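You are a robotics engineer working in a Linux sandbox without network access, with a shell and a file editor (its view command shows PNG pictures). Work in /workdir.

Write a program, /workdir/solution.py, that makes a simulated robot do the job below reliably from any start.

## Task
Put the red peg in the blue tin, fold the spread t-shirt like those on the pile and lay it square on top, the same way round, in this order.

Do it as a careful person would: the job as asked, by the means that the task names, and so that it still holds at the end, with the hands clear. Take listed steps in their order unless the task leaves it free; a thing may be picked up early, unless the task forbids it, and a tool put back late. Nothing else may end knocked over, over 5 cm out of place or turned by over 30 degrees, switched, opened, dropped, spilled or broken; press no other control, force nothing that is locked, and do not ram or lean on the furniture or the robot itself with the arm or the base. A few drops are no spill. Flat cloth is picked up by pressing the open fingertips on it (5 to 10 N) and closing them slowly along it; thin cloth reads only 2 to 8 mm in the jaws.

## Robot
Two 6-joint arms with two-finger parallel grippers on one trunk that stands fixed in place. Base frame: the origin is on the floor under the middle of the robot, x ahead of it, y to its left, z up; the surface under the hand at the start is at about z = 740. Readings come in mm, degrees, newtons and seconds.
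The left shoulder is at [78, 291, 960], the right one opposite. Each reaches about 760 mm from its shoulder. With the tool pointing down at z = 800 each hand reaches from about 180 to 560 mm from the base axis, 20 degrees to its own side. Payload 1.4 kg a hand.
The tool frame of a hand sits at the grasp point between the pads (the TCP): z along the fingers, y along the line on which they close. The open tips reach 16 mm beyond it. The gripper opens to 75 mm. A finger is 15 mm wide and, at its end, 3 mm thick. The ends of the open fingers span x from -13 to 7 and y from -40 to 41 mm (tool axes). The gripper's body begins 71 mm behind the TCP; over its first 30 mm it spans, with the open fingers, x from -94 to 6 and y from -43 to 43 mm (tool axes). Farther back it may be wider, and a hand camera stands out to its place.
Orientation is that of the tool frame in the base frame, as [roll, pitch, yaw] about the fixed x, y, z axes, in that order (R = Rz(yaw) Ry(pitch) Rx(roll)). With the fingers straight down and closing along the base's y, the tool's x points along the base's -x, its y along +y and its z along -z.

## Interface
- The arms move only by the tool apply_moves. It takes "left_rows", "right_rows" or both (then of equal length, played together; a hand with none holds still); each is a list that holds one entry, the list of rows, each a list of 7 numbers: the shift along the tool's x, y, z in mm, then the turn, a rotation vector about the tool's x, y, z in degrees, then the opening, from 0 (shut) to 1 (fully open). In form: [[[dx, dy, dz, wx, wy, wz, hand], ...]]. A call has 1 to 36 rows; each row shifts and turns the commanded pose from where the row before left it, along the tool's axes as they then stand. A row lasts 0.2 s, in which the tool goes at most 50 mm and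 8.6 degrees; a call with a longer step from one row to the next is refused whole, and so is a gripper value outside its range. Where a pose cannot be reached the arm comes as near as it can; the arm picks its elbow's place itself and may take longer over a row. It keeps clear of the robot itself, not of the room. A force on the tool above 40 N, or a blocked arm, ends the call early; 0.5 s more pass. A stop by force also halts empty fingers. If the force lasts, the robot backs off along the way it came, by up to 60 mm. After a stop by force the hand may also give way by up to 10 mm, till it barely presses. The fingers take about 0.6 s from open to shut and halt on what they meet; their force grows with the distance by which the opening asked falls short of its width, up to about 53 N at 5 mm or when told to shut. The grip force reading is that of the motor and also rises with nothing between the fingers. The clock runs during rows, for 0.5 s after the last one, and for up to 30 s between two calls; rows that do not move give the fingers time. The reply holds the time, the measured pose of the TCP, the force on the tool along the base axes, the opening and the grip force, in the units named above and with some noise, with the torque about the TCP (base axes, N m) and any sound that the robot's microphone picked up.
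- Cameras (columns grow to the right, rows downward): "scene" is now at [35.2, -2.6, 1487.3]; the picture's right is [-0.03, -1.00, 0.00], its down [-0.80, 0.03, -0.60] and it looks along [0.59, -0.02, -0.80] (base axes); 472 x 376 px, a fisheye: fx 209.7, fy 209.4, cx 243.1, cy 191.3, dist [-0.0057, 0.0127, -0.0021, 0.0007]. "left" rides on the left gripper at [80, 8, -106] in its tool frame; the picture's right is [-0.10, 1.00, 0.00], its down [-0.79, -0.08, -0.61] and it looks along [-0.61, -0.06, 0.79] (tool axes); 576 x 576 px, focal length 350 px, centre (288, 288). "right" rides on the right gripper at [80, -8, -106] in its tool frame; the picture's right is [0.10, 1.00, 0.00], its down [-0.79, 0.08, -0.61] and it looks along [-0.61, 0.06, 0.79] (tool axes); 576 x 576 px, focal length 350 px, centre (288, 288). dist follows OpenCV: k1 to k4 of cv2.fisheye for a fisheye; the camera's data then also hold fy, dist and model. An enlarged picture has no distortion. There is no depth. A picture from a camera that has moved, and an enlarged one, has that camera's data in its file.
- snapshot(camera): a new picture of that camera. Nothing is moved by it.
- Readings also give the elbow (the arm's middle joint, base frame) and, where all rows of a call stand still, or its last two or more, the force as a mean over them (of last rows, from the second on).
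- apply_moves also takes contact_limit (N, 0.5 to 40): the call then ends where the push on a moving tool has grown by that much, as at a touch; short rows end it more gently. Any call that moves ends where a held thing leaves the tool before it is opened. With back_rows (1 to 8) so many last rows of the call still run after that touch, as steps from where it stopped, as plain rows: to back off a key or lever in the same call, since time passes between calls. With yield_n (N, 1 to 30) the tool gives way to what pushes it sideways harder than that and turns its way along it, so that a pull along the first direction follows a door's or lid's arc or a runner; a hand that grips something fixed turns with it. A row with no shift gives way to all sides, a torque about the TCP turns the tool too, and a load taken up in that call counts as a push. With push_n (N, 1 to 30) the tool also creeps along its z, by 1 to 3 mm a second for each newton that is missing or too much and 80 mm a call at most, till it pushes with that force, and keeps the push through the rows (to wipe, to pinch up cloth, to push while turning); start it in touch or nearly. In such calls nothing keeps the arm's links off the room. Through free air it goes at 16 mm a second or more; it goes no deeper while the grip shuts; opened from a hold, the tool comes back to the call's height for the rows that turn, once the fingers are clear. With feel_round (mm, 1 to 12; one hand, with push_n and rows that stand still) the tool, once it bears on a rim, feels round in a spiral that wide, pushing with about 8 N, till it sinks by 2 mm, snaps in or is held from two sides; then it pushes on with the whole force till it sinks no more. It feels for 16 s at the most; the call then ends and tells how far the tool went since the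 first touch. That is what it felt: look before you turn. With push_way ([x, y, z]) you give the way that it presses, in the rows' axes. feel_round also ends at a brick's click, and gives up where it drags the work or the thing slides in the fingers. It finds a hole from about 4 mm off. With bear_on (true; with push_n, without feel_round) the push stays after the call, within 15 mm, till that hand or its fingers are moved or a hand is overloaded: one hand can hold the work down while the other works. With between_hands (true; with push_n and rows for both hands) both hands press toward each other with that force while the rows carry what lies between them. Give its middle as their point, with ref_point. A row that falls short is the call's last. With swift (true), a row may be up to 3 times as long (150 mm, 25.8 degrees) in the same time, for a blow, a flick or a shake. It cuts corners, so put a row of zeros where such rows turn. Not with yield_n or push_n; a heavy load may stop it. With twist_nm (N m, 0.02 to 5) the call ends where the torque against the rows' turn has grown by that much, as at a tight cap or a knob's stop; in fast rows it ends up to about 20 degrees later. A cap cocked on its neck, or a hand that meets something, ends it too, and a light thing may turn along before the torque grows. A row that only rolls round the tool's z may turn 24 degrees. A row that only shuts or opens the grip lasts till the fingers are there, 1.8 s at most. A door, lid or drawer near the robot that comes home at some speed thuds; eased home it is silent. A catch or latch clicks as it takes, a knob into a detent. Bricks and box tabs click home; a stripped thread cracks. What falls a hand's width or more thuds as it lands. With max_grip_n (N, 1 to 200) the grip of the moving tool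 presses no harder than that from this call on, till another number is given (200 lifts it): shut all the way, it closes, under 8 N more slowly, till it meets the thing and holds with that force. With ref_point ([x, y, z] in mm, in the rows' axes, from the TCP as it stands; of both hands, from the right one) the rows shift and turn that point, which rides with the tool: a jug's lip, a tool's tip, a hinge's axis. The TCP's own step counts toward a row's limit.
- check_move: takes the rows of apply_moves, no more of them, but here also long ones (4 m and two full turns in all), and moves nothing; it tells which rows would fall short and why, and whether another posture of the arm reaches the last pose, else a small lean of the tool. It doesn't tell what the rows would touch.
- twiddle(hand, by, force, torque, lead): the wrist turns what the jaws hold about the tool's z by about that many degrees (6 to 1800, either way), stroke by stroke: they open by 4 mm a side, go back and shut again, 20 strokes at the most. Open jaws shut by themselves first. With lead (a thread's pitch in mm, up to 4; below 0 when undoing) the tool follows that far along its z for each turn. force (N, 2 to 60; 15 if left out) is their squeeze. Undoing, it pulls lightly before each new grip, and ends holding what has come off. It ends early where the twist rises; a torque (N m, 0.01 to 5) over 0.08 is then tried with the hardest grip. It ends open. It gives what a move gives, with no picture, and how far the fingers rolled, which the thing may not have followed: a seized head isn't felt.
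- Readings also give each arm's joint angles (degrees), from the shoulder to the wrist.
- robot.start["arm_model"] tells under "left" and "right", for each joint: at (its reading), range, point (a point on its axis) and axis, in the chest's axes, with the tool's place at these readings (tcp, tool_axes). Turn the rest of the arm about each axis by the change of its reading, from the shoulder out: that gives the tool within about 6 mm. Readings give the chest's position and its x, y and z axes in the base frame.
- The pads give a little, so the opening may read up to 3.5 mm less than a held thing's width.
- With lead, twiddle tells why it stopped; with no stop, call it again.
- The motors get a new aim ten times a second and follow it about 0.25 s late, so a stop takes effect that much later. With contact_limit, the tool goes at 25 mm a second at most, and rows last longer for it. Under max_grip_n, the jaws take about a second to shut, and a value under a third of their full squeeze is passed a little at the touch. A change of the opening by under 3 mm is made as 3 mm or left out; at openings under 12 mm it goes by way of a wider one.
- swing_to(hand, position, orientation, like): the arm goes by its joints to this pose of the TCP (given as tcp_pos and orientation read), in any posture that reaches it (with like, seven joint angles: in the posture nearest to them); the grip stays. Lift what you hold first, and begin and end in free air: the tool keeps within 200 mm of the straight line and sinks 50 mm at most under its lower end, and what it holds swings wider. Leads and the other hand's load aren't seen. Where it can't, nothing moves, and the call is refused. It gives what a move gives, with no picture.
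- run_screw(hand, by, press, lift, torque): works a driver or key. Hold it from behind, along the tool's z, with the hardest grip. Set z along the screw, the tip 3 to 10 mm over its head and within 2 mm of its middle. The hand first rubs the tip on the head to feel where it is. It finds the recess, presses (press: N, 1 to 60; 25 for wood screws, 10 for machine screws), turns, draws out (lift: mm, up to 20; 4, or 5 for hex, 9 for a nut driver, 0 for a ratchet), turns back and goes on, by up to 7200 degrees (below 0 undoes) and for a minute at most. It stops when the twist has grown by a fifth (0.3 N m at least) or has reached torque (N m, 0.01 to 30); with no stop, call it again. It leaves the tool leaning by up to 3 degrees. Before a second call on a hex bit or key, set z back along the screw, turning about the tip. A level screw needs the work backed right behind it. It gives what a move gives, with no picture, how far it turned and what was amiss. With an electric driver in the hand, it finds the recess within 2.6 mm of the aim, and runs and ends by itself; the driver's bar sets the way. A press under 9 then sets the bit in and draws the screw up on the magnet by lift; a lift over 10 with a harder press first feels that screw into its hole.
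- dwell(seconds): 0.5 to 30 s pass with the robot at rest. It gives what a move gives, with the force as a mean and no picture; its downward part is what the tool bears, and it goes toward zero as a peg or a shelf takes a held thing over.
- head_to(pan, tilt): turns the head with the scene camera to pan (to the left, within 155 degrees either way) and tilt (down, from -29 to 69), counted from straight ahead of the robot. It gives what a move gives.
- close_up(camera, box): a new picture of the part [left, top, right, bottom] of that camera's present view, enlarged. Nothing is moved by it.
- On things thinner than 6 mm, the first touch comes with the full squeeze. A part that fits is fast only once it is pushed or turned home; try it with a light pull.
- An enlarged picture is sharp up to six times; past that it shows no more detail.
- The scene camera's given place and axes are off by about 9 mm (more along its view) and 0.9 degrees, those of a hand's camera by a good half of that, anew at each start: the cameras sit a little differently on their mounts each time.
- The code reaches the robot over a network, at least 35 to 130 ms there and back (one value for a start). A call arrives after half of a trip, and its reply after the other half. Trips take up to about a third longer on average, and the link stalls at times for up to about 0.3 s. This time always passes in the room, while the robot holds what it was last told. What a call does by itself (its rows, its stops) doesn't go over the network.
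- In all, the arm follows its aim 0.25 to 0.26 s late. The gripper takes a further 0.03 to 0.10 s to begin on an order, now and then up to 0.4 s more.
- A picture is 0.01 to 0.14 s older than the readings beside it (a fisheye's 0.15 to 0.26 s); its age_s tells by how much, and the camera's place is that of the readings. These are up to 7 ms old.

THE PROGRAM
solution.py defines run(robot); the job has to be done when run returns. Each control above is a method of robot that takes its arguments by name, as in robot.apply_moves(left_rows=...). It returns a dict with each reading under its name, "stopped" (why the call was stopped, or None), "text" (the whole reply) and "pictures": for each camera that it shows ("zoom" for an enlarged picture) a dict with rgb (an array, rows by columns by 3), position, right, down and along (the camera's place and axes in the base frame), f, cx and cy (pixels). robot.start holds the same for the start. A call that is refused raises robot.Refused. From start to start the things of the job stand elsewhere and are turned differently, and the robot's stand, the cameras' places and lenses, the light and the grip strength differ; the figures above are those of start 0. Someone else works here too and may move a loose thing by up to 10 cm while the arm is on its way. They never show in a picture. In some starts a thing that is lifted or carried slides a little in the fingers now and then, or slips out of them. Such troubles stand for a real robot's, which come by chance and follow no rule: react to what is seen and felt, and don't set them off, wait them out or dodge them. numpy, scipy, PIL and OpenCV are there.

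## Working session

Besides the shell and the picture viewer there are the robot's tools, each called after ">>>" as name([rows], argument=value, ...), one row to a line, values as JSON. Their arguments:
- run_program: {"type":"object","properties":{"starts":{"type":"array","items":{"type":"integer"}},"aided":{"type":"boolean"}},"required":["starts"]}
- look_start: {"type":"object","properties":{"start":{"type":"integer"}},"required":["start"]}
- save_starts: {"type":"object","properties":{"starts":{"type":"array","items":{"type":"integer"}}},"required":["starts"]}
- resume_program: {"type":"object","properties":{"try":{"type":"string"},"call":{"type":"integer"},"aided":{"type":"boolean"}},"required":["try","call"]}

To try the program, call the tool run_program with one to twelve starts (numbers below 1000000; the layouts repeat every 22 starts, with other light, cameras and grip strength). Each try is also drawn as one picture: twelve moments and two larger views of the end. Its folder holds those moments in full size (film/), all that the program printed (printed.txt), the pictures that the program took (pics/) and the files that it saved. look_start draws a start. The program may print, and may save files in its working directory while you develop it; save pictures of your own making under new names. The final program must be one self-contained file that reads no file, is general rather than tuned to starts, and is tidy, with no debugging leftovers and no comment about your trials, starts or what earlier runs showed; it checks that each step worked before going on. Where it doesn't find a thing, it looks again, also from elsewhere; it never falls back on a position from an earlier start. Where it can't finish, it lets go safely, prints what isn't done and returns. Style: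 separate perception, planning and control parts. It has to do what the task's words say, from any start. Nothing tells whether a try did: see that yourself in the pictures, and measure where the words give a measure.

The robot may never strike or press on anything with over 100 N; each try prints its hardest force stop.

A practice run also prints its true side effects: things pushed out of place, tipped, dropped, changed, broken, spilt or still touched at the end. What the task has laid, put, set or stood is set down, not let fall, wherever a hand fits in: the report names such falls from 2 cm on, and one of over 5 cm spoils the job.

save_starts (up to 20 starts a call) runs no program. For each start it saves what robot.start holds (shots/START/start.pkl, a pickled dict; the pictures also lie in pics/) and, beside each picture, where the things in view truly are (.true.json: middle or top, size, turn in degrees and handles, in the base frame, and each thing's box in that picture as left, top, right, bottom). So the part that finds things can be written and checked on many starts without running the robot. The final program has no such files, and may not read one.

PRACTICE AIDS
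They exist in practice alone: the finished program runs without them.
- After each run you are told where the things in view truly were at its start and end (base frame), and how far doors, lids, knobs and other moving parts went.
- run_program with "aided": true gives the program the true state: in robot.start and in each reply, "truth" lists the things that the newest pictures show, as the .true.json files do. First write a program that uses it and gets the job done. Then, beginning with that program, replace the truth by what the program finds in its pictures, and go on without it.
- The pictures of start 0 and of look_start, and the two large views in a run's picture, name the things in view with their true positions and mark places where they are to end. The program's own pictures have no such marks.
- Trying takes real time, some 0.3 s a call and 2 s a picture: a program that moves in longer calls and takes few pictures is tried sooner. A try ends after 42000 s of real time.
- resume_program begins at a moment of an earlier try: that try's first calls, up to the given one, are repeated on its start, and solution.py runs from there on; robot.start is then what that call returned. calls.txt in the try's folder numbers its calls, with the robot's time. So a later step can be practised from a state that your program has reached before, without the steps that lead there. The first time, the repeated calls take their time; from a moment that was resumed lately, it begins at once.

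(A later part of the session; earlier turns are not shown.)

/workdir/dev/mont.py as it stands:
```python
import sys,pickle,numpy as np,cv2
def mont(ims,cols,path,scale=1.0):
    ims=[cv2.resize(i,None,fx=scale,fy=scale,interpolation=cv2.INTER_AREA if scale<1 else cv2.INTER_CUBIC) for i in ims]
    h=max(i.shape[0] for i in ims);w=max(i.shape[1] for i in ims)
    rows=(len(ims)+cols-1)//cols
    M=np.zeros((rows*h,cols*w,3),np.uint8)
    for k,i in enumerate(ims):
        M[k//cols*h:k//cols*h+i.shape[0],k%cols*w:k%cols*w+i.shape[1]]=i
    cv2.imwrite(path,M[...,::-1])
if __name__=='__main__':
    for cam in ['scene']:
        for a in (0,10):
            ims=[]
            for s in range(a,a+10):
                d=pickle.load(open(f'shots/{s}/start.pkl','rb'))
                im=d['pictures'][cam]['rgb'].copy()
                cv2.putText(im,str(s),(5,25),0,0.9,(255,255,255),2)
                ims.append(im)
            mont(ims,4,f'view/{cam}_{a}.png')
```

>>> run_program(starts=[0], aided=true)

```text
start 0: the program ran to its end; ended at 9 s after 11 calls; force stops 0; side effects: none; picture: runs/003_start0/film.png
truly, at the start (base frame, mm): red peg middle [444.0, 122.0, 748.0], turned 6.0 degrees; blue tin inside top [420.0, 232.0, 744.0], turned -24.0 degrees; yellow t-shirt middle [501.0, -139.0, 742.0], its own corners (two of the hem, then the upper outer ends) [[253.0, 2.0, 742.0], [288.0, -329.0, 742.0], [642.0, -378.0, 743.0], [589.0, 124.0, 743.0]], the middle of its top edge [703.0, -118.0, 742.0], 100% lying open; blue tin middle [420.0, 232.0, 763.0], turned -114.0 degrees
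truly, at the end (base frame, mm): red peg middle [444.0, 122.0, 748.0], turned 6.0 degrees; blue tin inside top [420.0, 232.0, 744.0], turned -24.0 degrees; yellow t-shirt middle [501.0, -139.0, 742.0], its own corners (two of the hem, then the upper outer ends) [[253.0, 2.0, 742.0], [288.0, -329.0, 742.0], [642.0, -378.0, 743.0], [589.0, 124.0, 743.0]], the middle of its top edge [703.0, -118.0, 742.0], 100% lying open; folded yellow t-shirt middle [411.0, -518.0, 771.0], turned -94.0 degrees; blue tin middle [420.0, 232.0, 763.0], turned -114.0 degrees; folded yellow t-shirt middle [421.0, -530.0, 750.0], turned -96.0 degrees
[299.3, 328.9, 995.7]
left_orientation: [179.4, -0.4, -179.9]
left_contact_force: [-1.5, -1.6, -2.6]
left_mean force: [-1.63, -1.0, -2.25]
left_moment: [0.06, -0.04, 0.04]
left_finger_gap: 75.1
left_grip_force: 0.0
left_joint angles: [-5.5, 3.0, 0.0, 98.0, 79.3, 90.6, -5.4]
left_elbow: [93.9, 303.1, 1223.9]
right_tcp_pos: [294.1, -418.1, 999.3]
right_orientation: [-179.7, -0.8, 179.6]
right_contact_force: [-3.7, 1.4, -2.2]
right_mean force: [-2.71, 1.82, -1.95]
right_moment: [-0.08, 0.06, -0.01]
right_finger_gap: 75.1
right_grip_force: 0.1
right_joint angles: [-22.8, 7.2, 0.0, 92.7, 80.7, 90.6, -22.3]
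right_elbow: [108.9, -321.0, 1221.8]
right joints allow a turn about the tool's z of: [150.0, -100.0]
chest position: [0.1, 0.2, 959.9]
chest axes: [[1.0, 0.0, 0.0], [0.0, 1.0, 0.0], [0.0, 0.0, 1.0]]
head pan, tilt: [-15.1, 58.1]
clock: 6.1
left_tcp_pos: [299.3, 328.9, 995.8]
left_orientation: [179.4, -0.3, -179.9]
left_contact_force: [-1.4, -1.3, -2.2]
left_mean force: [-1.8, -1.15, -2.21]
left_moment: [0.03, -0.02, 0.06]
left_finger_gap: 75.1
left_grip_force: 0.1
left_joint angles: [-5.5, 3.0, 0.0, 98.0, 79.3, 90.6, -5.4]
left_elbow: [93.9, 303.1, 1223.9]
right_tcp_pos: [294.2, -418.1, 999.4]
right_orientation: [-179.7, -0.7, 179.6]
right_contact_force: [-2.8, 2.1, -2.8]
right_mean force: [-2.86, 1.3, -2.15]
right_moment: [-0.04, 0.06, -0.01]
right_finger_gap: 75.1
right_grip_force: 0.2
right_joint angles: [-22.8, 7.2, 0.0, 92.6, 80.7, 90.6, -22.3]
right_elbow: [108.9, -321.0, 1221.8]
right joints allow a turn about the tool's z of: [150.0, -100.0]
chest position: [0.1, 0.2, 959.9]
chest axes: [[1.0, 0.0, 0.0], [0.0, 1.0, 0.0], [0.0, 0.0, 1.0]]
head pan, tilt: [-15.1, 58.1]
clock: 8.7
left_tcp_pos: [299.5, 329.0, 996.0]
left_orientation: [179.4, -0.3, -179.9]
left_contact_force: [-1.0, -1.3, -2.1]
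left_mean force: [-1.38, -0.75, -2.13]
left_moment: [0.1, -0.07, 0.04]
left_finger_gap: 75.1
left_grip_force: 0.1
left_joint angles: [-5.5, 3.0, 0.0, 97.9, 79.3, 90.6, -5.4]
left_elbow: [93.9, 303.1, 1223.9]
right_tcp_pos: [294.4, -418.2, 999.5]
right_orientation: [-179.6, -0.7, 179.6]
right_contact_force: [-2.6, 1.5, -2.1]
right_mean force: [-3.1, 1.67, -1.99]
right_moment: [-0.03, 0.05, -0.03]
right_finger_gap: 75.1
right_grip_force: 0.1
right_joint angles: [-22.8, 7.2, 0.0, 92.6, 80.7, 90.6, -22.3]
right_elbow: [108.9, -321.0, 1221.8]
chest position: [0.1, 0.2, 959.9]
chest axes: [[1.0, 0.0, 0.0], [0.0, 1.0, 0.0], [0.0, 0.0, 1.0]]
head pan, tilt: [-15.1, 58.1]
```

```bash
cd /workdir; ls -R runs/003_start0; cat runs/003_start0/calls.txt; grep -v -E "^(left|right)_(moment|grip|elbow|contact|finger)|chest" runs/003_start0/printed.txt | cut -c1-700 | head -90
```

```text
runs/003_start0:
calls.txt
film
film.png
pics
printed.txt
solution.py

runs/003_start0/film:
00_0s.png
01_0s.png
02_0s.png
03_4s.png
04_4s.png
05_4s.png
06_4s.png
07_4s.png
08_4s.png
09_9s.png
10_9s.png
11_9s.png

runs/003_start0/pics:
000_left.json
000_left.png
000_right.json
000_right.png
000_scene.json
000_scene.png
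003_scene.json
003_scene.png
004_right.json
004_right.png
005_zoom.json
005_zoom.png
006_zoom.json
006_zoom.png
007_zoom.json
007_zoom.png
1 1.2 s head_to
2 4.2 s apply_moves
3 4.2 s snapshot
4 4.3 s snapshot
5 4.4 s close_up
6 4.5 s close_up
7 4.5 s close_up
8 4.6 s check_move
9 5.3 s apply_moves
10 6.1 s apply_moves
11 8.7 s dwell
/workdir/runs/003_start0 ['.link', 'solution.py', 'printed.txt', 'pics'] ['Refused', 'start']
[{'name': 'red peg', 'centre': [444.0, 122.0, 748.0], 'size': [72.0, 18.0, 16.0], 'yaw': 6.0, 'tilt': 0, 'foot_top_z': [740.0, 756.0]}, {'name': 'blue tin inside', 'top': [420.0, 232.0, 744.0], 'size': [84.0, 84.0], 'yaw': -24.0}, {'name': 'yellow t-shirt', 'centre': [501.0, -139.0, 742.0], 'corners': [[589.0, 124.0, 743.0], [253.0, 2.0, 742.0], [288.0, -329.0, 742.0], [642.0, -378.0, 743.0]], 'top_z': 748.0, 'own_corners': [[253.0, 2.0, 742.0], [288.0, -329.0, 742.0], [642.0, -378.0, 743.0], [589.0, 124.0, 743.0]], 'lies_open': 1.0, 'neck': [703.0, -118.0, 742.0]}, {'name': 'blue tin', 'centre': [420.0, 232.0, 763.0], 'size': [100.0, 100.0, 45.0], 'yaw': -114.0, 'tilt': 0, 'foot_top_z': [74
clock: 1.2
left_tcp_pos: [290.9, 166.8, 988.9]
left_orientation: [179.7, 0.4, 179.6]
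left_joint angles: [26.2, 7.1, 0.0, 94.9, 77.8, 90.5, 25.7]
right_tcp_pos: [249.8, -106.4, 1013.2]
right_orientation: [179.4, -0.4, -179.5]
right_joint angles: [39.3, 7.2, 0.0, 89.5, 83.2, 89.3, 38.8]
clock: 4.2
left_tcp_pos: [299.4, 328.5, 995.2]
left_orientation: [179.3, -0.4, -179.3]
left_joint angles: [-5.4, 3.0, 0.0, 98.1, 79.2, 90.7, -4.7]
right_tcp_pos: [294.0, -417.0, 999.5]
right_orientation: [-179.6, -0.8, 178.7]
right_joint angles: [-22.7, 7.2, 0.0, 92.7, 80.7, 90.6, -21.4]
left joints allow a turn about the tool's z of: [120.0, -130.0]
right joints allow a turn about the tool's z of: [150.0, -100.0]
head pan, tilt: [-15.1, 58.1] dict_keys([]) 5.208797931671143
taken 1.4102094173431396
1.92 times; it has an f, cx and cy of its own {'position': array([ 215.9, -424.2, 1105.8]), 'right': array([-0.0865,  0.9963, -0.0032]), 'down': array([0.7961, 0.0711, 0.6009]), 'along': array([ 0.5989,  0.0495, -0.7993]), 'f': 671.3, 'cx': 361.0, 'cy': 361.0, 'age_s': 0.037} (576, 576, 3)
2.01 times; it has an f, cx and cy of its own {'position': array([  26.9,  -19.6, 1481. ]), 'right': array([-0.2597, -0.9657,  0.    ]), 'down': array([-0.8198,  0.2205, -0.5286]), 'along': array([ 0.5104, -0.1373, -0.8489]), 'f': 421.5, 'cx': 272.3, 'cy': 253.0, 'age_s': 0.218} (472, 472, 3)
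6.41 times; it has an f, cx and cy of its own {'position': array([  26.9,  -19.6, 1481. ]), 'right': array([-0.2597, -0.9657,  0.    ]), 'down': array([-0.8198,  0.2205, -0.5286]), 'along': array([ 0.5104, -0.1373, -0.8489]), 'f': 1343.8, 'cx': 359.2, 'cy': 414.7, 'age_s': 0.222} (472, 472, 3)
{'stopped': None, 'text': 'right hand would fall short: row 1 (row 1: joint 4 at its end (1 is at the shoulder); short by 219.0 mm and 0.0 degrees; no clear posture reaches the last pose from here)', 'right hand would fall short': 'row 1 (row 1: joint 4 at its end (1 is at the shoulder); short by 219.0 mm and 0.0 degrees; no clear posture reaches the last pose from here)', 'truth': [{'name': 'red peg', 'centre': [444.0, 122.0, 748.0], 'size': [72.0, 18.0, 16.0], 'yaw': 6.0, 'tilt': 0, 'foot_top_z': [740.0, 756.0]}, {'name': 'blue tin inside', 'top': [420.0, 232.0, 744.0], 'size': [84.0, 84.0], 'yaw': -24.0}, {'name': 'yellow t-shirt', 'centre': [501.0, -139.0, 742.0], 'corners': [[589.0, 124
clock: 5.3
left_tcp_pos: [299.3, 328.9, 995.7]
left_orientation: [179.4, -0.4, -179.9]
left_mean force: [-1.63, -1.0, -2.25]
left_joint angles: [-5.5, 3.0, 0.0, 98.0, 79.3, 90.6, -5.4]
right_tcp_pos: [294.1, -418.1, 999.3]
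right_orientation: [-179.7, -0.8, 179.6]
right_mean force: [-2.71, 1.82, -1.95]
right_joint angles: [-22.8, 7.2, 0.0, 92.7, 80.7, 90.6, -22.3]
right joints allow a turn about the tool's z of: [150.0, -100.0]
head pan, tilt: [-15.1, 58.1]
clock: 6.1
left_tcp_pos: [299.3, 328.9, 995.8]
left_orientation: [179.4, -0.3, -179.9]
left_mean force: [-1.8, -1.15, -2.21]
left_joint angles: [-5.5, 3.0, 0.0, 98.0, 79.3, 90.6, -5.4]
right_tcp_pos: [294.2, -418.1, 999.4]
right_orientation: [-179.7, -0.7, 179.6]
right_mean force: [-2.86, 1.3, -2.15]
right_joint angles: [-22.8, 7.2, 0.0, 92.6, 80.7, 90.6, -22.3]
right joints allow a turn about the tool's z of: [150.0, -100.0]
head pan, tilt: [-15.1, 58.1]
clock: 8.7
left_tcp_pos: [299.5, 329.0, 996.0]
left_orientation: [179.4, -0.3, -179.9]
left_mean force: [-1.38, -0.75, -2.13]
left_joint angles: [-5.5, 3.0, 0.0, 97.9, 79.3, 90.6, -5.4]
right_tcp_pos: [294.4, -418.2, 999.5]
right_orientation: [-179.6, -0.7, 179.6]
right_mean force: [-3.1, 1.67, -1.99]
right_joint angles: [-22.8, 7.2, 0.0, 92.6, 80.7, 90.6, -22.3]
head pan, tilt: [-15.1, 58.1]
```

View /workdir/runs/003_start0/film.png

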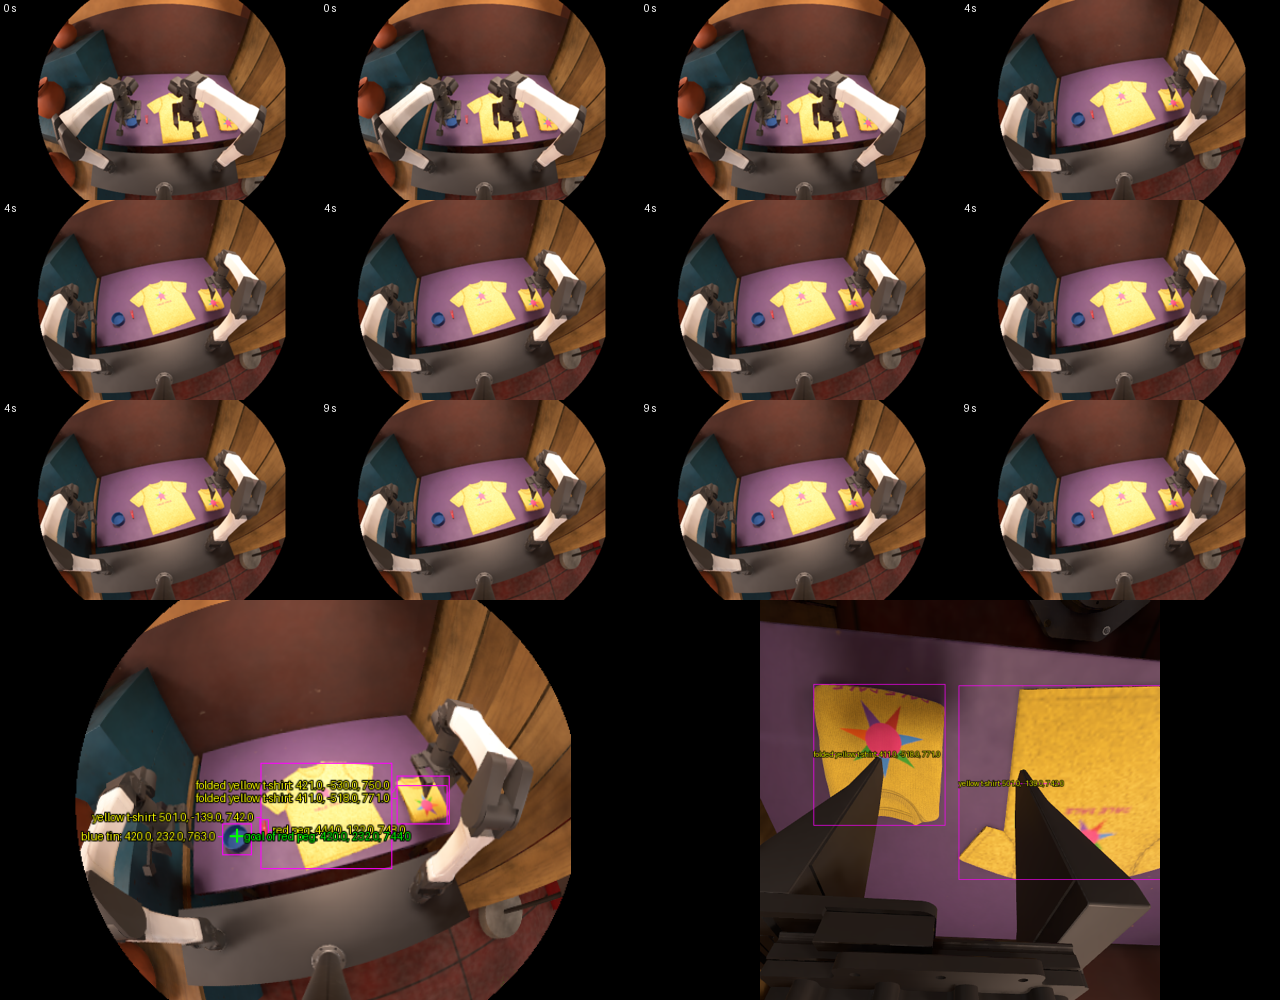

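```bash
cd /workdir; cat > dev/show.py <<'E'
import sys,cv2
sys.path.insert(0,'/workdir/dev')
from mont import mont
cols=int(sys.argv[1]);scale=float(sys.argv[2])
ims=[]
for p in sys.argv[3:]:
    im=cv2.imread(p)[...,::-1].copy()
    cv2.putText(im,p.split('/')[-1][:-4],(4,18),0,0.55,(255,255,255),2)
    ims.append(im)
mont(ims,cols,'/workdir/view/m.png',scale)
E
cd runs/003_start0/pics; python3 /workdir/dev/show.py 2 1.3 004_right.png 005_zoom.png 006_zoom.png 007_zoom.png
```

```text
(no output)
```

View /workdir/view/m.png

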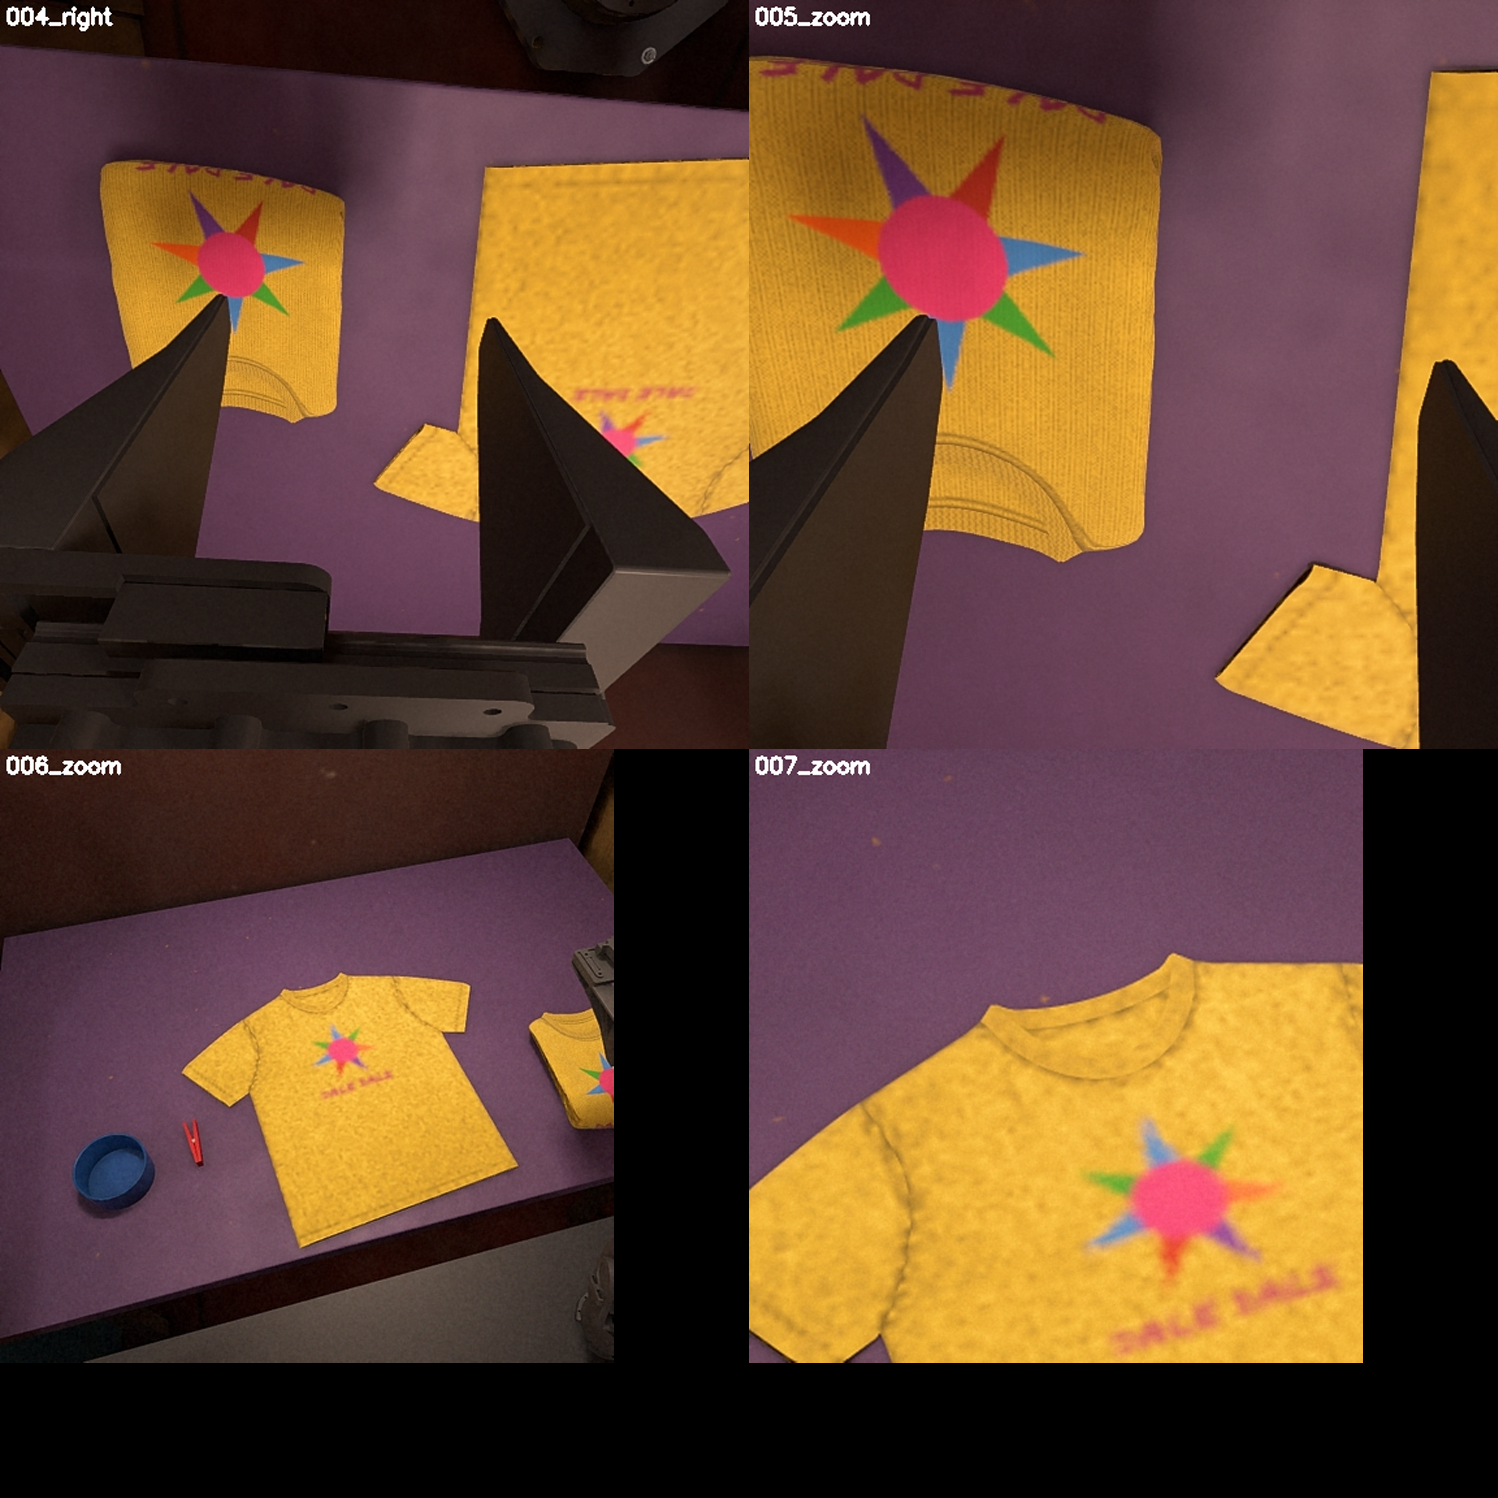

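```bash
cd /workdir; cat > dev/lib.py <<'E'
import os, time, pickle, numpy as np, cv2
from scipy.spatial.transform import Rotation as Rot
np.set_printoptions(precision=1, suppress=True, linewidth=160)
TABLE=740.
def rv(v): return cv2.Rodrigues(np.asarray(v,float))[0]
def logR(R): return Rot.from_matrix(R).as_rotvec()
def Rz(a): return rv([0,0,np.radians(a)])
DOWN=np.diag([-1.,1,-1])
def tool(yaw=0,tilt=0,toward=0):
    """fingers down, rolled by yaw; then fingers leaned by tilt toward the heading 'toward'"""
    a=np.radians(toward)
    return rv(np.radians(tilt)*np.array([np.sin(a),-np.cos(a),0]))@Rz(yaw)@DOWN
class Kin:
    def __init__(s,m,chest):
        k=[0,1,3,4,5,6]
        s.q0=np.array(m['at'])[k]; s.rng=np.array(m['range'])[k]
        s.pt=np.array(m['point'])[k]+chest; s.ax=np.array(m['axis'])[k]; s.ax/=np.linalg.norm(s.ax,axis=1)[:,None]
        s.p0=np.array(m['tcp'])+chest
        u,_,v=np.linalg.svd(np.array(m['tool_axes']).T); s.R0=u@v
    def fk(s,q,full=False):
        R=np.eye(3);t=np.zeros(3);P=[];A=[]
        for i in range(6):
            P.append(R@s.pt[i]+t);A.append(R@s.ax[i])
            r=rv(s.ax[i]*np.radians(q[i]-s.q0[i]))
            t=t+R@(s.pt[i]-r@s.pt[i]);R=R@r
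        p=R@s.p0+t;R=R@s.R0
        return (p,R,np.array(P),np.array(A)) if full else (p,R)
    def ik(s,p,R,q=None,margin=2):
        q=s.q0.copy() if q is None else np.array(q,float)
        for it in range(60):
            p1,R1,P,A=s.fk(q,True)
            e=np.r_[p-p1,200*cv2.Rodrigues(R@R1.T)[0].ravel()]
            if np.linalg.norm(e)<.05: break
            J=np.r_[np.cross(A,p1-P).T,200*A.T]
            d=np.degrees(np.linalg.solve(J.T@J+30*np.eye(6),J.T@e))
            d*=min(1,20/np.abs(d).max())
            q=np.clip(q+d,s.rng[:,0]+margin,s.rng[:,1]-margin)
        return q,np.linalg.norm(e)
def kins(start): return {h:Kin(start['arm_model'][h],np.array(start['chest position'])) for h in ('left','right')}
def project(pic,P):
    P=np.asarray(P,float)-pic['position']
    x,y,z=P@pic['right'],P@pic['down'],P@pic['along']
    if pic.get('model')=='fisheye':
        r=np.hypot(x,y)+1e-9;th=np.arctan2(r,z);k=pic['dist']
        d=th*(1+k[0]*th**2+k[1]*th**4+k[2]*th**6+k[3]*th**8)/r
        return np.stack([pic['f']*x*d+pic['cx'],pic['fy']*y*d+pic['cy']],-1)
    return np.stack([pic['f']*x/z+pic['cx'],pic['f']*y/z+pic['cy']],-1)
def ortho(pic,x0=100,x1=900,y0=-800,y1=500,z=TABLE,res=1.):
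    X,Y=np.meshgrid(np.arange(x1,x0,-res),np.arange(y1,y0,-res),indexing='ij')
    uv=project(pic,np.stack([X,Y,np.full_like(X,z)],-1)).astype(np.float32)
    return cv2.remap(pic['rgb'],uv[...,0],uv[...,1],cv2.INTER_LINEAR)
def loadpic(path):
    import json
    d=json.load(open(path+'.json'))
    d={k:(np.array(v) if isinstance(v,list) else v) for k,v in d.items()}
    d['rgb']=cv2.imread(path+'.png')[...,::-1].copy()
    return d
E
cat > /tmp/r.py <<'E'
import sys; sys.path.insert(0,'dev')
from lib import *
d=pickle.load(open('shots/0/start.pkl','rb'))
K=kins(d)
k=K['right']
print(k.fk(k.q0), k.fk([-22.7, 7.2, 92.7, 80.7, 90.6, -21.4]))
print(k.rng)
for z in (756,800,900,1000,1100,1200):
  for yaw in (0,90):
    out=[]
    for tilt in (-30,-15,0,15,30,45,60,90):
        ok=[]
        q=None
        for r in range(60,820,10):
            q,e=k.ik(np.array([60.+r,-300,z]),tool(yaw,tilt,0),[0,20,80,60,90,-yaw*.9 if False else 0])
            if e<1: ok.append(r)
        out.append(f'{tilt}:{(min(ok),max(ok)) if ok else None}')
    print(z,yaw,' '.join(out))
p=loadpic('runs/003_start0/pics/003_scene')
o=ortho(p,0,1200,-1100,800,res=1.5)
for x in range(0,1200,100):
    cv2.putText(o,str(x),(0,int((1200-x)/1.5)),0,.4,(255,255,255));cv2.line(o,(0,int((1200-x)/1.5)),(2000,int((1200-x)/1.5)),(120,120,120))
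for y in range(-1100,800,100):
    cv2.putText(o,str(y),(int((800-y)/1.5),10),0,.4,(255,255,255));cv2.line(o,(int((800-y)/1.5),0),(int((800-y)/1.5),2000),(120,120,120))
cv2.imwrite('view/m.png',o[...,::-1])
E
python3 /tmp/r.py
```

```text
(array([ 249.8, -106.3, 1013. ]), array([[-1., -0., -0.],
       [-0.,  1.,  0.],
       [ 0.,  0., -1.]])) (array([ 294.2, -417. ,  999.1]), array([[-1.,  0., -0.],
       [ 0.,  1., -0.],
       [ 0., -0., -1.]]))
[[-148.  173.]
 [ -88.  118.]
 [   2.  175.]
 [ -88.   88.]
 [   2.  178.]
 [-118.  118.]]
756 0 -30:(60, 350) -15:(60, 420) 0:(70, 490) 15:(130, 550) 30:(200, 610) 45:(260, 670) 60:(330, 720) 90:(590, 750)
756 90 -30:(60, 380) -15:(60, 460) 0:(100, 530) 15:(170, 590) 30:(230, 650) 45:(60, 700) 60:(60, 730) 90:(60, 730)
800 0 -30:(60, 330) -15:(60, 410) 0:(60, 480) 15:(90, 550) 30:(170, 610) 45:(250, 670) 60:(300, 720) 90:(570, 760)
800 90 -30:(60, 360) -15:(60, 450) 0:(60, 520) 15:(130, 590) 30:(220, 650) 45:(60, 700) 60:(60, 740) 90:(70, 750)
900 0 -30:(60, 250) -15:(60, 350) 0:(60, 450) 15:(60, 520) 30:(60, 590) 45:(120, 650) 60:(190, 710) 90:(480, 770)
900 90 -30:(60, 250) -15:(60, 380) 0:(60, 490) 15:(60, 560) 30:(80, 630) 45:(100, 690) 60:(60, 740) 90:(60, 770)
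1000 0 -30:None -15:None 0:(110, 340) 15:(80, 460) 30:(60, 540) 45:(60, 610) 60:(120, 680) 90:(310, 770)
1000 90 -30:None -15:None 0:(150, 380) 15:(110, 510) 30:(110, 590) 45:(130, 660) 60:(150, 710) 90:(340, 770)
1100 0 -30:None -15:None 0:None 15:None 30:(140, 450) 45:(80, 540) 60:(60, 620) 90:(190, 740)
1100 90 -30:None -15:None 0:None 15:None 30:(160, 510) 45:(150, 600) 60:(160, 670) 90:(200, 750)
1200 0 -30:None -15:None 0:None 15:None 30:None 45:(190, 420) 60:(90, 530) 90:(60, 690)
1200 90 -30:None -15:None 0:None 15:None 30:None 45:(190, 500) 60:(170, 590) 90:(170, 710)
```

View /workdir/view/m.png

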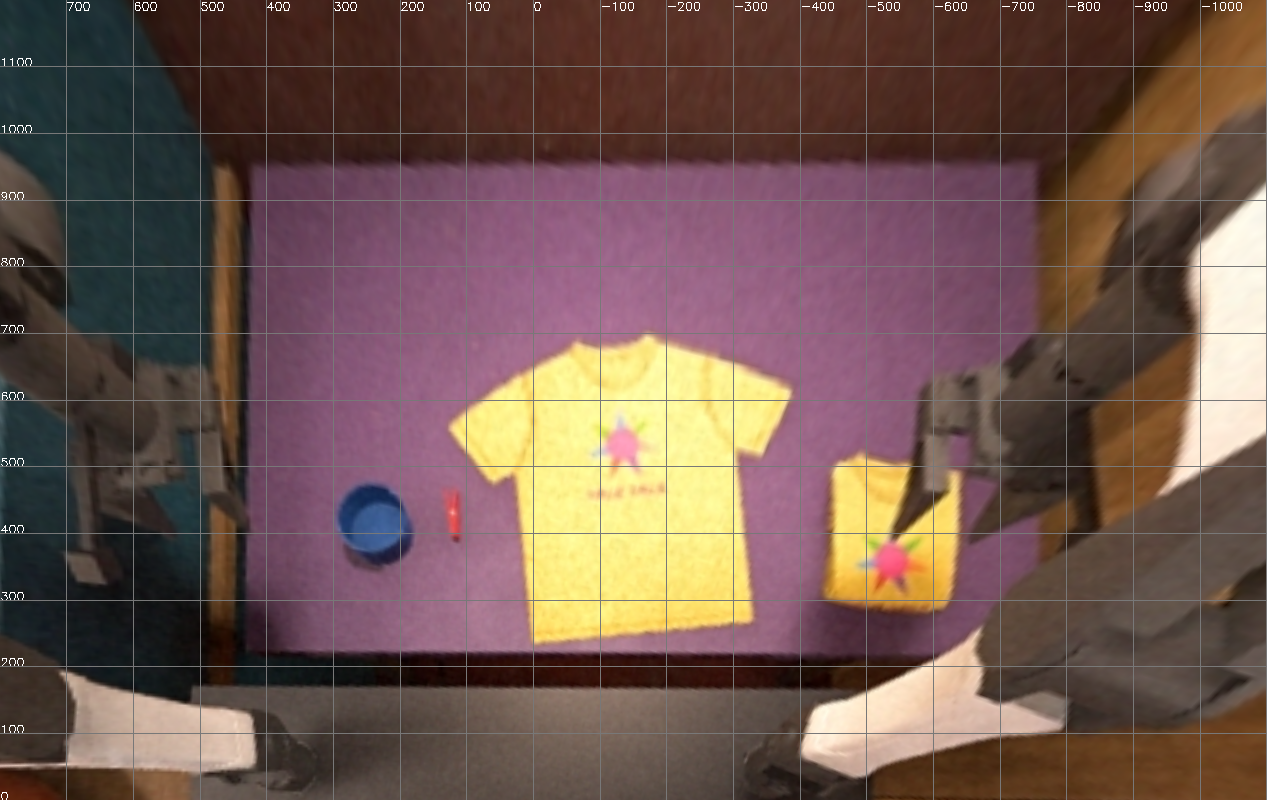

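```bash
cd /workdir; cat >> dev/lib.py <<'E'

H=('left','right')
class Bot:
    def __init__(s,robot):
        s.r=robot; s.last=robot.start
        s.cmd={h:s.pose(h) for h in H}; s.g={h:min(1,s.last[h+'_finger_gap']/75) for h in H}
        s.n=0
        s.K=kins(pickle.load(open('/workdir/shots/0/start.pkl','rb')))
    def pose(s,h): return np.array(s.last[h+'_tcp_pos']), Rot.from_euler('xyz',s.last[h+'_orientation'],degrees=True).as_matrix()
    def sync(s,h): s.cmd[h]=s.pose(h)
    def call(s,name,**k):
        r=getattr(s.r,name)(**k); s.n+=1
        if 'left_tcp_pos' in r: s.last=r
        return r
    def say(s,tag,hs=H):
        r=s.last
        for h in hs:
            p,R=s.pose(h)
            print(f"[{s.n}] {tag} t={r['clock']} {h[0]} p={p} d={p-s.cmd[h][0]} dR={np.degrees(logR(R@s.cmd[h][1].T))} F={r[h+'_contact_force']} gap={r[h+'_finger_gap']} gf={r[h+'_grip_force']}", r['stopped'] or '',flush=True)
        ex=[l for l in r['text'].split('\n') if not l.startswith(('left_','right_','clock','chest','head pan','left joints allow','right joints allow'))]
        if ex: print('    ',ex)
    def play(s,paths,tag='',**k):
        """paths: hand -> list of (p,R,g), one per row"""
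        n=max(len(v) for v in paths.values())
        paths={h:list(v)+[v[-1]]*(n-len(v)) for h,v in paths.items()}
        for a in range(0,n,36):
            kw={}
            for h,v in paths.items():
                p0,R0=s.cmd[h];rows=[]
                for p,R,g in v[a:a+36]:
                    rows.append([float(x) for x in (*(R0.T@(p-p0)),*np.degrees(logR(R0.T@R)),g)]);p0,R0=np.array(p,float),R
                kw[h+'_rows']=[rows]; s.cmd[h]=(p0,R0); s.g[h]=g
            r=s.call('apply_moves',**kw,**k)
            if r['stopped']: break
        s.say(tag,list(paths))
        return r
    def go(s,tag='',step=35,n=None,left=None,right=None,**k):
        """each goal: (p,R,g), None = keep"""
        G={h:v for h,v in (('left',left),('right',right)) if v is not None}
        m=1
        for h,(p,R,g) in list(G.items()):
            p=s.cmd[h][0] if p is None else np.array(p,float); R=s.cmd[h][1] if R is None else R; g=s.g[h] if g is None else g
            G[h]=(p,R,g)
            m=max(m,int(np.ceil(np.linalg.norm(p-s.cmd[h][0])/step)),int(np.ceil(np.degrees(np.linalg.norm(logR(s.cmd[h][1].T@R)))/8)))
        m=max(m,n or 1)
        P={}
        for h,(p,R,g) in G.items():
            p0,R0=s.cmd[h];w=logR(R0.T@R);g0=s.g[h]
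            P[h]=[(p0+(p-p0)*t,R0@rv(w*t),g0+(g-g0)*t) for t in np.arange(1,m+1)/m]
        return s.play(P,tag,**k)
    def snap(s,c): return s.call('snapshot',camera=c)['pictures'][c]
    def zoom(s,c,box): return s.call('close_up',camera=c,box=[int(b) for b in box])['pictures']['zoom']
    def shirt(s,r=None):
        r=r or s.last
        for t in r.get('truth',[]):
            if t['name']=='yellow t-shirt': print('    truth',{k:v for k,v in t.items() if k not in('name','corners')}); return t
def lookat(cam_side,eye,target,up=(0,0,1)):
    """tool pose that puts the hand camera at eye looking at target, picture's up = tool side away from the fingers"""
    sg=1 if cam_side=='left' else -1
    C=np.array([[-.1*sg,1,0],[-.79,-.08*sg,-.61],[-.61,-.06*sg,.79]]).T
    u,_,v=np.linalg.svd(C);C=u@v
    a=np.array(target,float)-eye;a/=np.linalg.norm(a)
    d=-np.array(up,float);d-=a*(d@a);d/=np.linalg.norm(d)
    W=np.c_[np.cross(d,a),d,a]
    R=W@C.T
    return np.array(eye,float)-R@np.array([80,8*sg,-106.]),R
E
cat > solution.py <<'E'
import sys; sys.path.insert(0,'/workdir/dev')
from lib import *
def run(robot):
    b=Bot(robot); t0=time.time()
    b.call('head_to',pan=-15,tilt=58)
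    b.go('park',left=([300,330,1000],DOWN,1),right=([325,-290,830],DOWN,.6))
    for i in range(6): b.go('small',right=(b.cmd['right'][0]+[0,0,-2],None,None))
    b.go('low',right=([325,-290,780],DOWN,.6))
    b.snap('right')
    b.go('touch',right=([325,-290,735],None,None),step=5,contact_limit=5)
    b.go('still',right=(None,None,None),n=2)
    b.go('push',right=(None,None,None),n=5,push_n=7)
    b.snap('right')
    b.go('close',right=(None,None,0),n=10,push_n=7)
    b.snap('right')
    b.go('still',right=(None,None,None),n=2)
    b.sync('right')
    b.go('lift',right=(b.cmd['right'][0]+[0,0,40],None,None),step=10)
    b.snap('right')
    b.go('lift',right=([380,-200,950],None,None),step=20)
    b.snap('right'); b.shirt()
    b.zoom('scene',[130,100,330,270])
    p,R=lookat('left',[330,200,950],[400,-200,820],up=(0,0,-1))
    print(p,b.K['left'].ik(p,R))
    b.call('swing_to',hand='left',position=p.tolist(),orientation=Rot.from_matrix(R).as_euler('xyz',degrees=True).tolist()); b.sync('left'); b.say('swing')
    b.snap('left')
    print(time.time()-t0)
E
```

```text
(no output)
```

>>> run_program(starts=[0], aided=true)

```text
start 0: the program ran to its end; ended at 25 s after 24 calls; force stops 0; side effects: shirt is still touched; picture: runs/004_start0/film.png
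truly, at the start (base frame, mm): red peg middle [444.0, 122.0, 748.0], turned 6.0 degrees; blue tin inside top [420.0, 232.0, 744.0], turned -24.0 degrees; yellow t-shirt middle [501.0, -139.0, 742.0], its own corners (two of the hem, then the upper outer ends) [[253.0, 2.0, 742.0], [288.0, -329.0, 742.0], [642.0, -378.0, 743.0], [589.0, 124.0, 743.0]], the middle of its top edge [703.0, -118.0, 742.0], 100% lying open; blue tin middle [420.0, 232.0, 763.0], turned -114.0 degrees
truly, at the end (base frame, mm): red peg middle [444.0, 122.0, 748.0], turned 6.0 degrees; blue tin inside top [420.0, 232.0, 744.0], turned -24.0 degrees; yellow t-shirt middle [493.0, -133.0, 776.0], its own corners (two of the hem, then the upper outer ends) [[247.0, -61.0, 742.0], [347.0, -228.0, 918.0], [564.0, -350.0, 741.0], [567.0, 112.0, 742.0]], the middle of its top edge [688.0, -127.0, 742.0], 77% lying open; blue tin middle [420.0, 232.0, 763.0], turned -114.0 degrees; folded yellow t-shirt middle [411.0, -518.0, 771.0], turned -94.0 degrees; folded yellow t-shirt middle [421.0, -530.0, 750.0], turned -96.0 degrees
0.9 -0.4] F=[0.2, 1.2, 1.3] gap=45.2 gf=0.1 
[4] small t=4.9 r p=[ 328.5 -291.2  831.4] d=[ 3.5 -1.2  5.4] dR=[-0.1 -0.8 -0.5] F=[-0.2, -0.7, 1.4] gap=45.2 gf=0.1 
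[5] small t=5.7 r p=[ 329.1 -290.7  829.5] d=[ 4.1 -0.7  5.5] dR=[-0.1 -0.9 -0.4] F=[0.1, 0.3, 2.2] gap=45.2 gf=0.1 
[6] small t=6.5 r p=[ 329.9 -291.   827.9] d=[ 4.9 -1.   5.9] dR=[-0.1 -1.  -0.4] F=[0.3, -0.4, 2.0] gap=45.2 gf=0.0 
[7] small t=7.2 r p=[ 328.9 -290.9  825.7] d=[ 3.9 -0.9  5.7] dR=[-0.1 -0.9 -0.4] F=[-0.8, 0.2, 2.1] gap=45.2 gf=0.1 
[8] small t=8.0 r p=[ 329.6 -290.3  824.2] d=[ 4.6 -0.3  6.2] dR=[-0.1 -1.  -0.4] F=[-0.4, 0.0, 2.2] gap=45.2 gf=0.1 
[9] low t=9.0 r p=[ 325.5 -290.8  784.6] d=[ 0.5 -0.8  4.6] dR=[-0.2  0.2 -0.4] F=[-0.1, -0.1, 1.2] gap=45.2 gf=0.1 
[11] touch t=11.3 r p=[ 329.1 -290.7  757.5] d=[ 4.1 -0.7 22.5] dR=[-0.1 -0.6 -0.4] F=[0.2, -0.9, 3.4] gap=45.2 gf=0.1 stopped in row 8 (right hand): the force on the tool changed by as much as was asked; the commanded pose now lies on the row's line, as far along as the tool got
     ["stopped in row 8 (right hand): the force on the tool changed by as much as was asked; the commanded pose now lies on the row's line, as far along as the tool got"]
[12] still t=12.2 r p=[ 329.1 -290.7  757.6] d=[ 4.1 -0.7 22.6] dR=[-0.1 -0.6 -0.4] F=[0.6, -0.9, 2.1] gap=45.2 gf=0.1 
[13] push t=13.8 r p=[ 329.2 -290.8  756.4] d=[ 4.2 -0.8 21.4] dR=[-0.1 -0.6 -0.4] F=[-2.0, -0.2, 7.2] gap=45.2 gf=0.1 
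[15] close t=18.9 r p=[ 330.1 -289.4  755.9] d=[ 5.1  0.6 20.9] dR=[ 0.4 -0.7 -0.4] F=[-1.9, 0.1, 9.7] gap=3.1 gf=53.5 
[17] still t=19.9 r p=[ 330.1 -289.4  755.9] d=[ 5.1  0.6 20.9] dR=[ 0.4 -0.7 -0.4] F=[-2.3, -0.9, 10.0] gap=3.1 gf=53.2 
[18] lift t=21.2 r p=[ 325.5 -289.   777.4] d=[ -4.6   0.4 -18.5] dR=[0.  0.6 0.1] F=[0.5, 0.0, -2.4] gap=3.1 gf=52.7 
[20] lift t=23.9 r p=[ 381.8 -197.9  941.4] d=[ 1.8  2.1 -8.6] dR=[ 0.8 -1.7  0.6] F=[-4.4, -0.9, -1.3] gap=3.1 gf=52.7 
    truth {'centre': [495.0, -133.0, 777.0], 'top_z': 948.0, 'own_corners': [[247.0, -61.0, 742.0], [352.0, -227.0, 918.0], [567.0, -350.0, 741.0], [567.0, 112.0, 742.0]], 'lies_open': 0.78, 'neck': [688.0, -127.0, 742.0]}
[351.7  75.5 908.4] (array([ 30.2,   9.3, 113.6,  33.2,  64.2, -38.6]), np.float64(0.001516789756017517))
[23] swing t=25.2 l p=[345.1  82.7 911.6] d=[0. 0. 0.] dR=[0. 0. 0.] F=[0.5, -0.1, 1.1] gap=75.1 gf=0.0 
[23] swing t=25.2 r p=[ 377.9 -199.1  940.6] d=[-2.1  0.9 -9.4] dR=[ 0.5 -0.5  0.4] F=[-2.6, -1.0, -0.5] gap=3.1 gf=53.1 
372.6177079677582
```

```bash
cd /workdir; head -3 runs/004_start0/printed.txt; cd runs/004_start0/pics; ls -l --time-style=full-iso *.png | awk '{print $7,$9}'; python3 /workdir/dev/show.py 3 1 010_right.png 014_right.png 016_right.png 021_right.png 022_zoom.png 024_left.png
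```

```text
[2] park t=3.4 l p=[299.  329.4 996.2] d=[-1.  -0.6 -3.8] dR=[0.6 0.4 1. ] F=[-1.3, -0.8, -1.8] gap=75.1 gf=0.0 
[2] park t=3.4 r p=[ 323.8 -290.2  834.7] d=[-1.2 -0.2  4.7] dR=[-0.2  0.2 -1.3] F=[0.6, 0.0, 1.2] gap=45.2 gf=0.1 
[3] small t=4.2 r p=[ 328.3 -290.8  833.7] d=[ 3.3 -0.8  5.7] dR=[-0.1 -0.9 -0.4] F=[0.2, 1.2, 1.3] gap=45.2 gf=0.1 
00:00:00.000000000 000_left.png
00:00:00.000000000 000_right.png
00:00:00.000000000 000_scene.png
00:00:00.000000000 011_right.png
00:00:00.000000000 016_right.png
00:00:00.000000000 019_right.png
00:00:00.000000000 022_right.png
00:00:00.000000000 025_right.png
00:00:00.000000000 026_zoom.png
00:00:00.000000000 028_left.png[ WARN:0@0.026] global loadsave.cpp:275 findDecoder imread_('010_right.png'): can't open/read file: check file path/integrity
Traceback (most recent call last):
  File "/workdir/dev/show.py", line 7, in <module>
    im=cv2.imread(p)[...,::-1].copy()
       ~~~~~~~~~~~~~^^^^^^^^^^
TypeError: 'NoneType' object is not subscriptable
```

View /workdir/view/m.png

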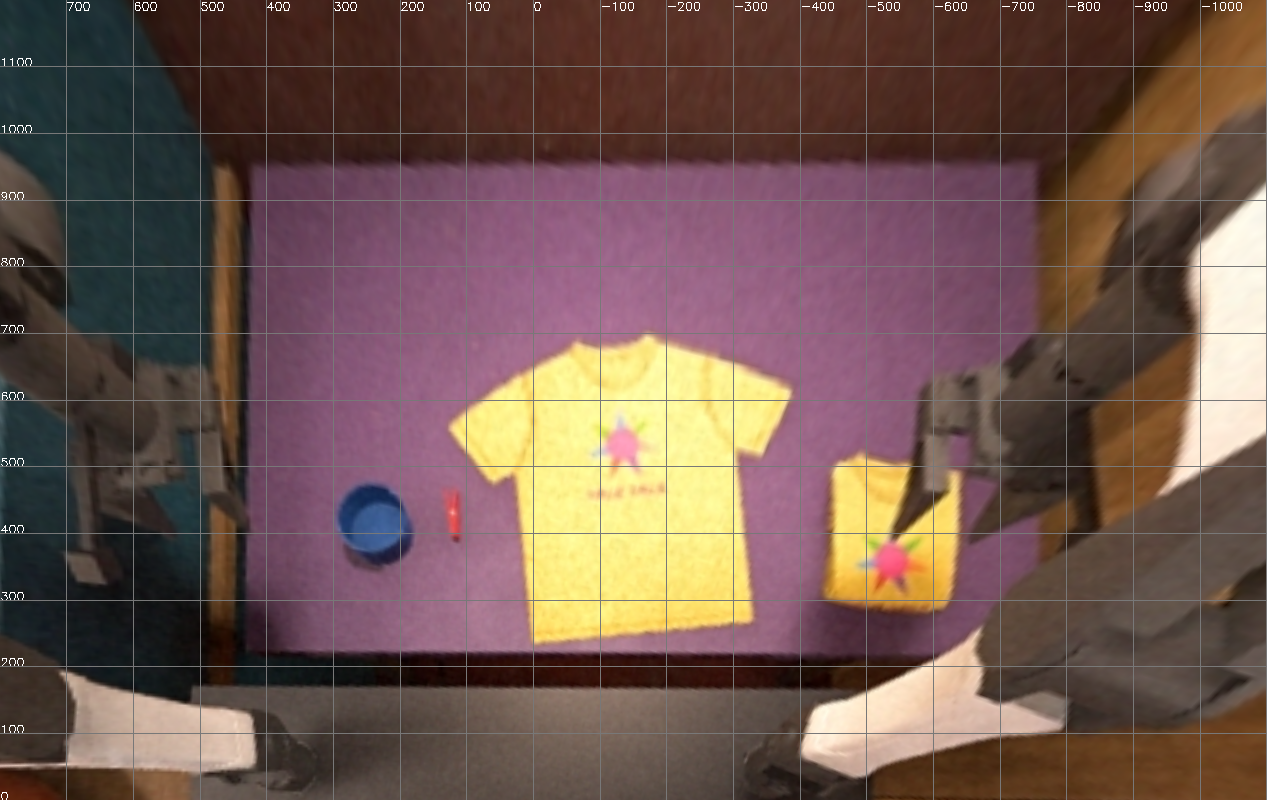

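```bash
cd /workdir/runs/004_start0/pics; python3 /workdir/dev/show.py 3 1 011_right.png 016_right.png 019_right.png 025_right.png 026_zoom.png 028_left.png
```

```text
(no output)
```

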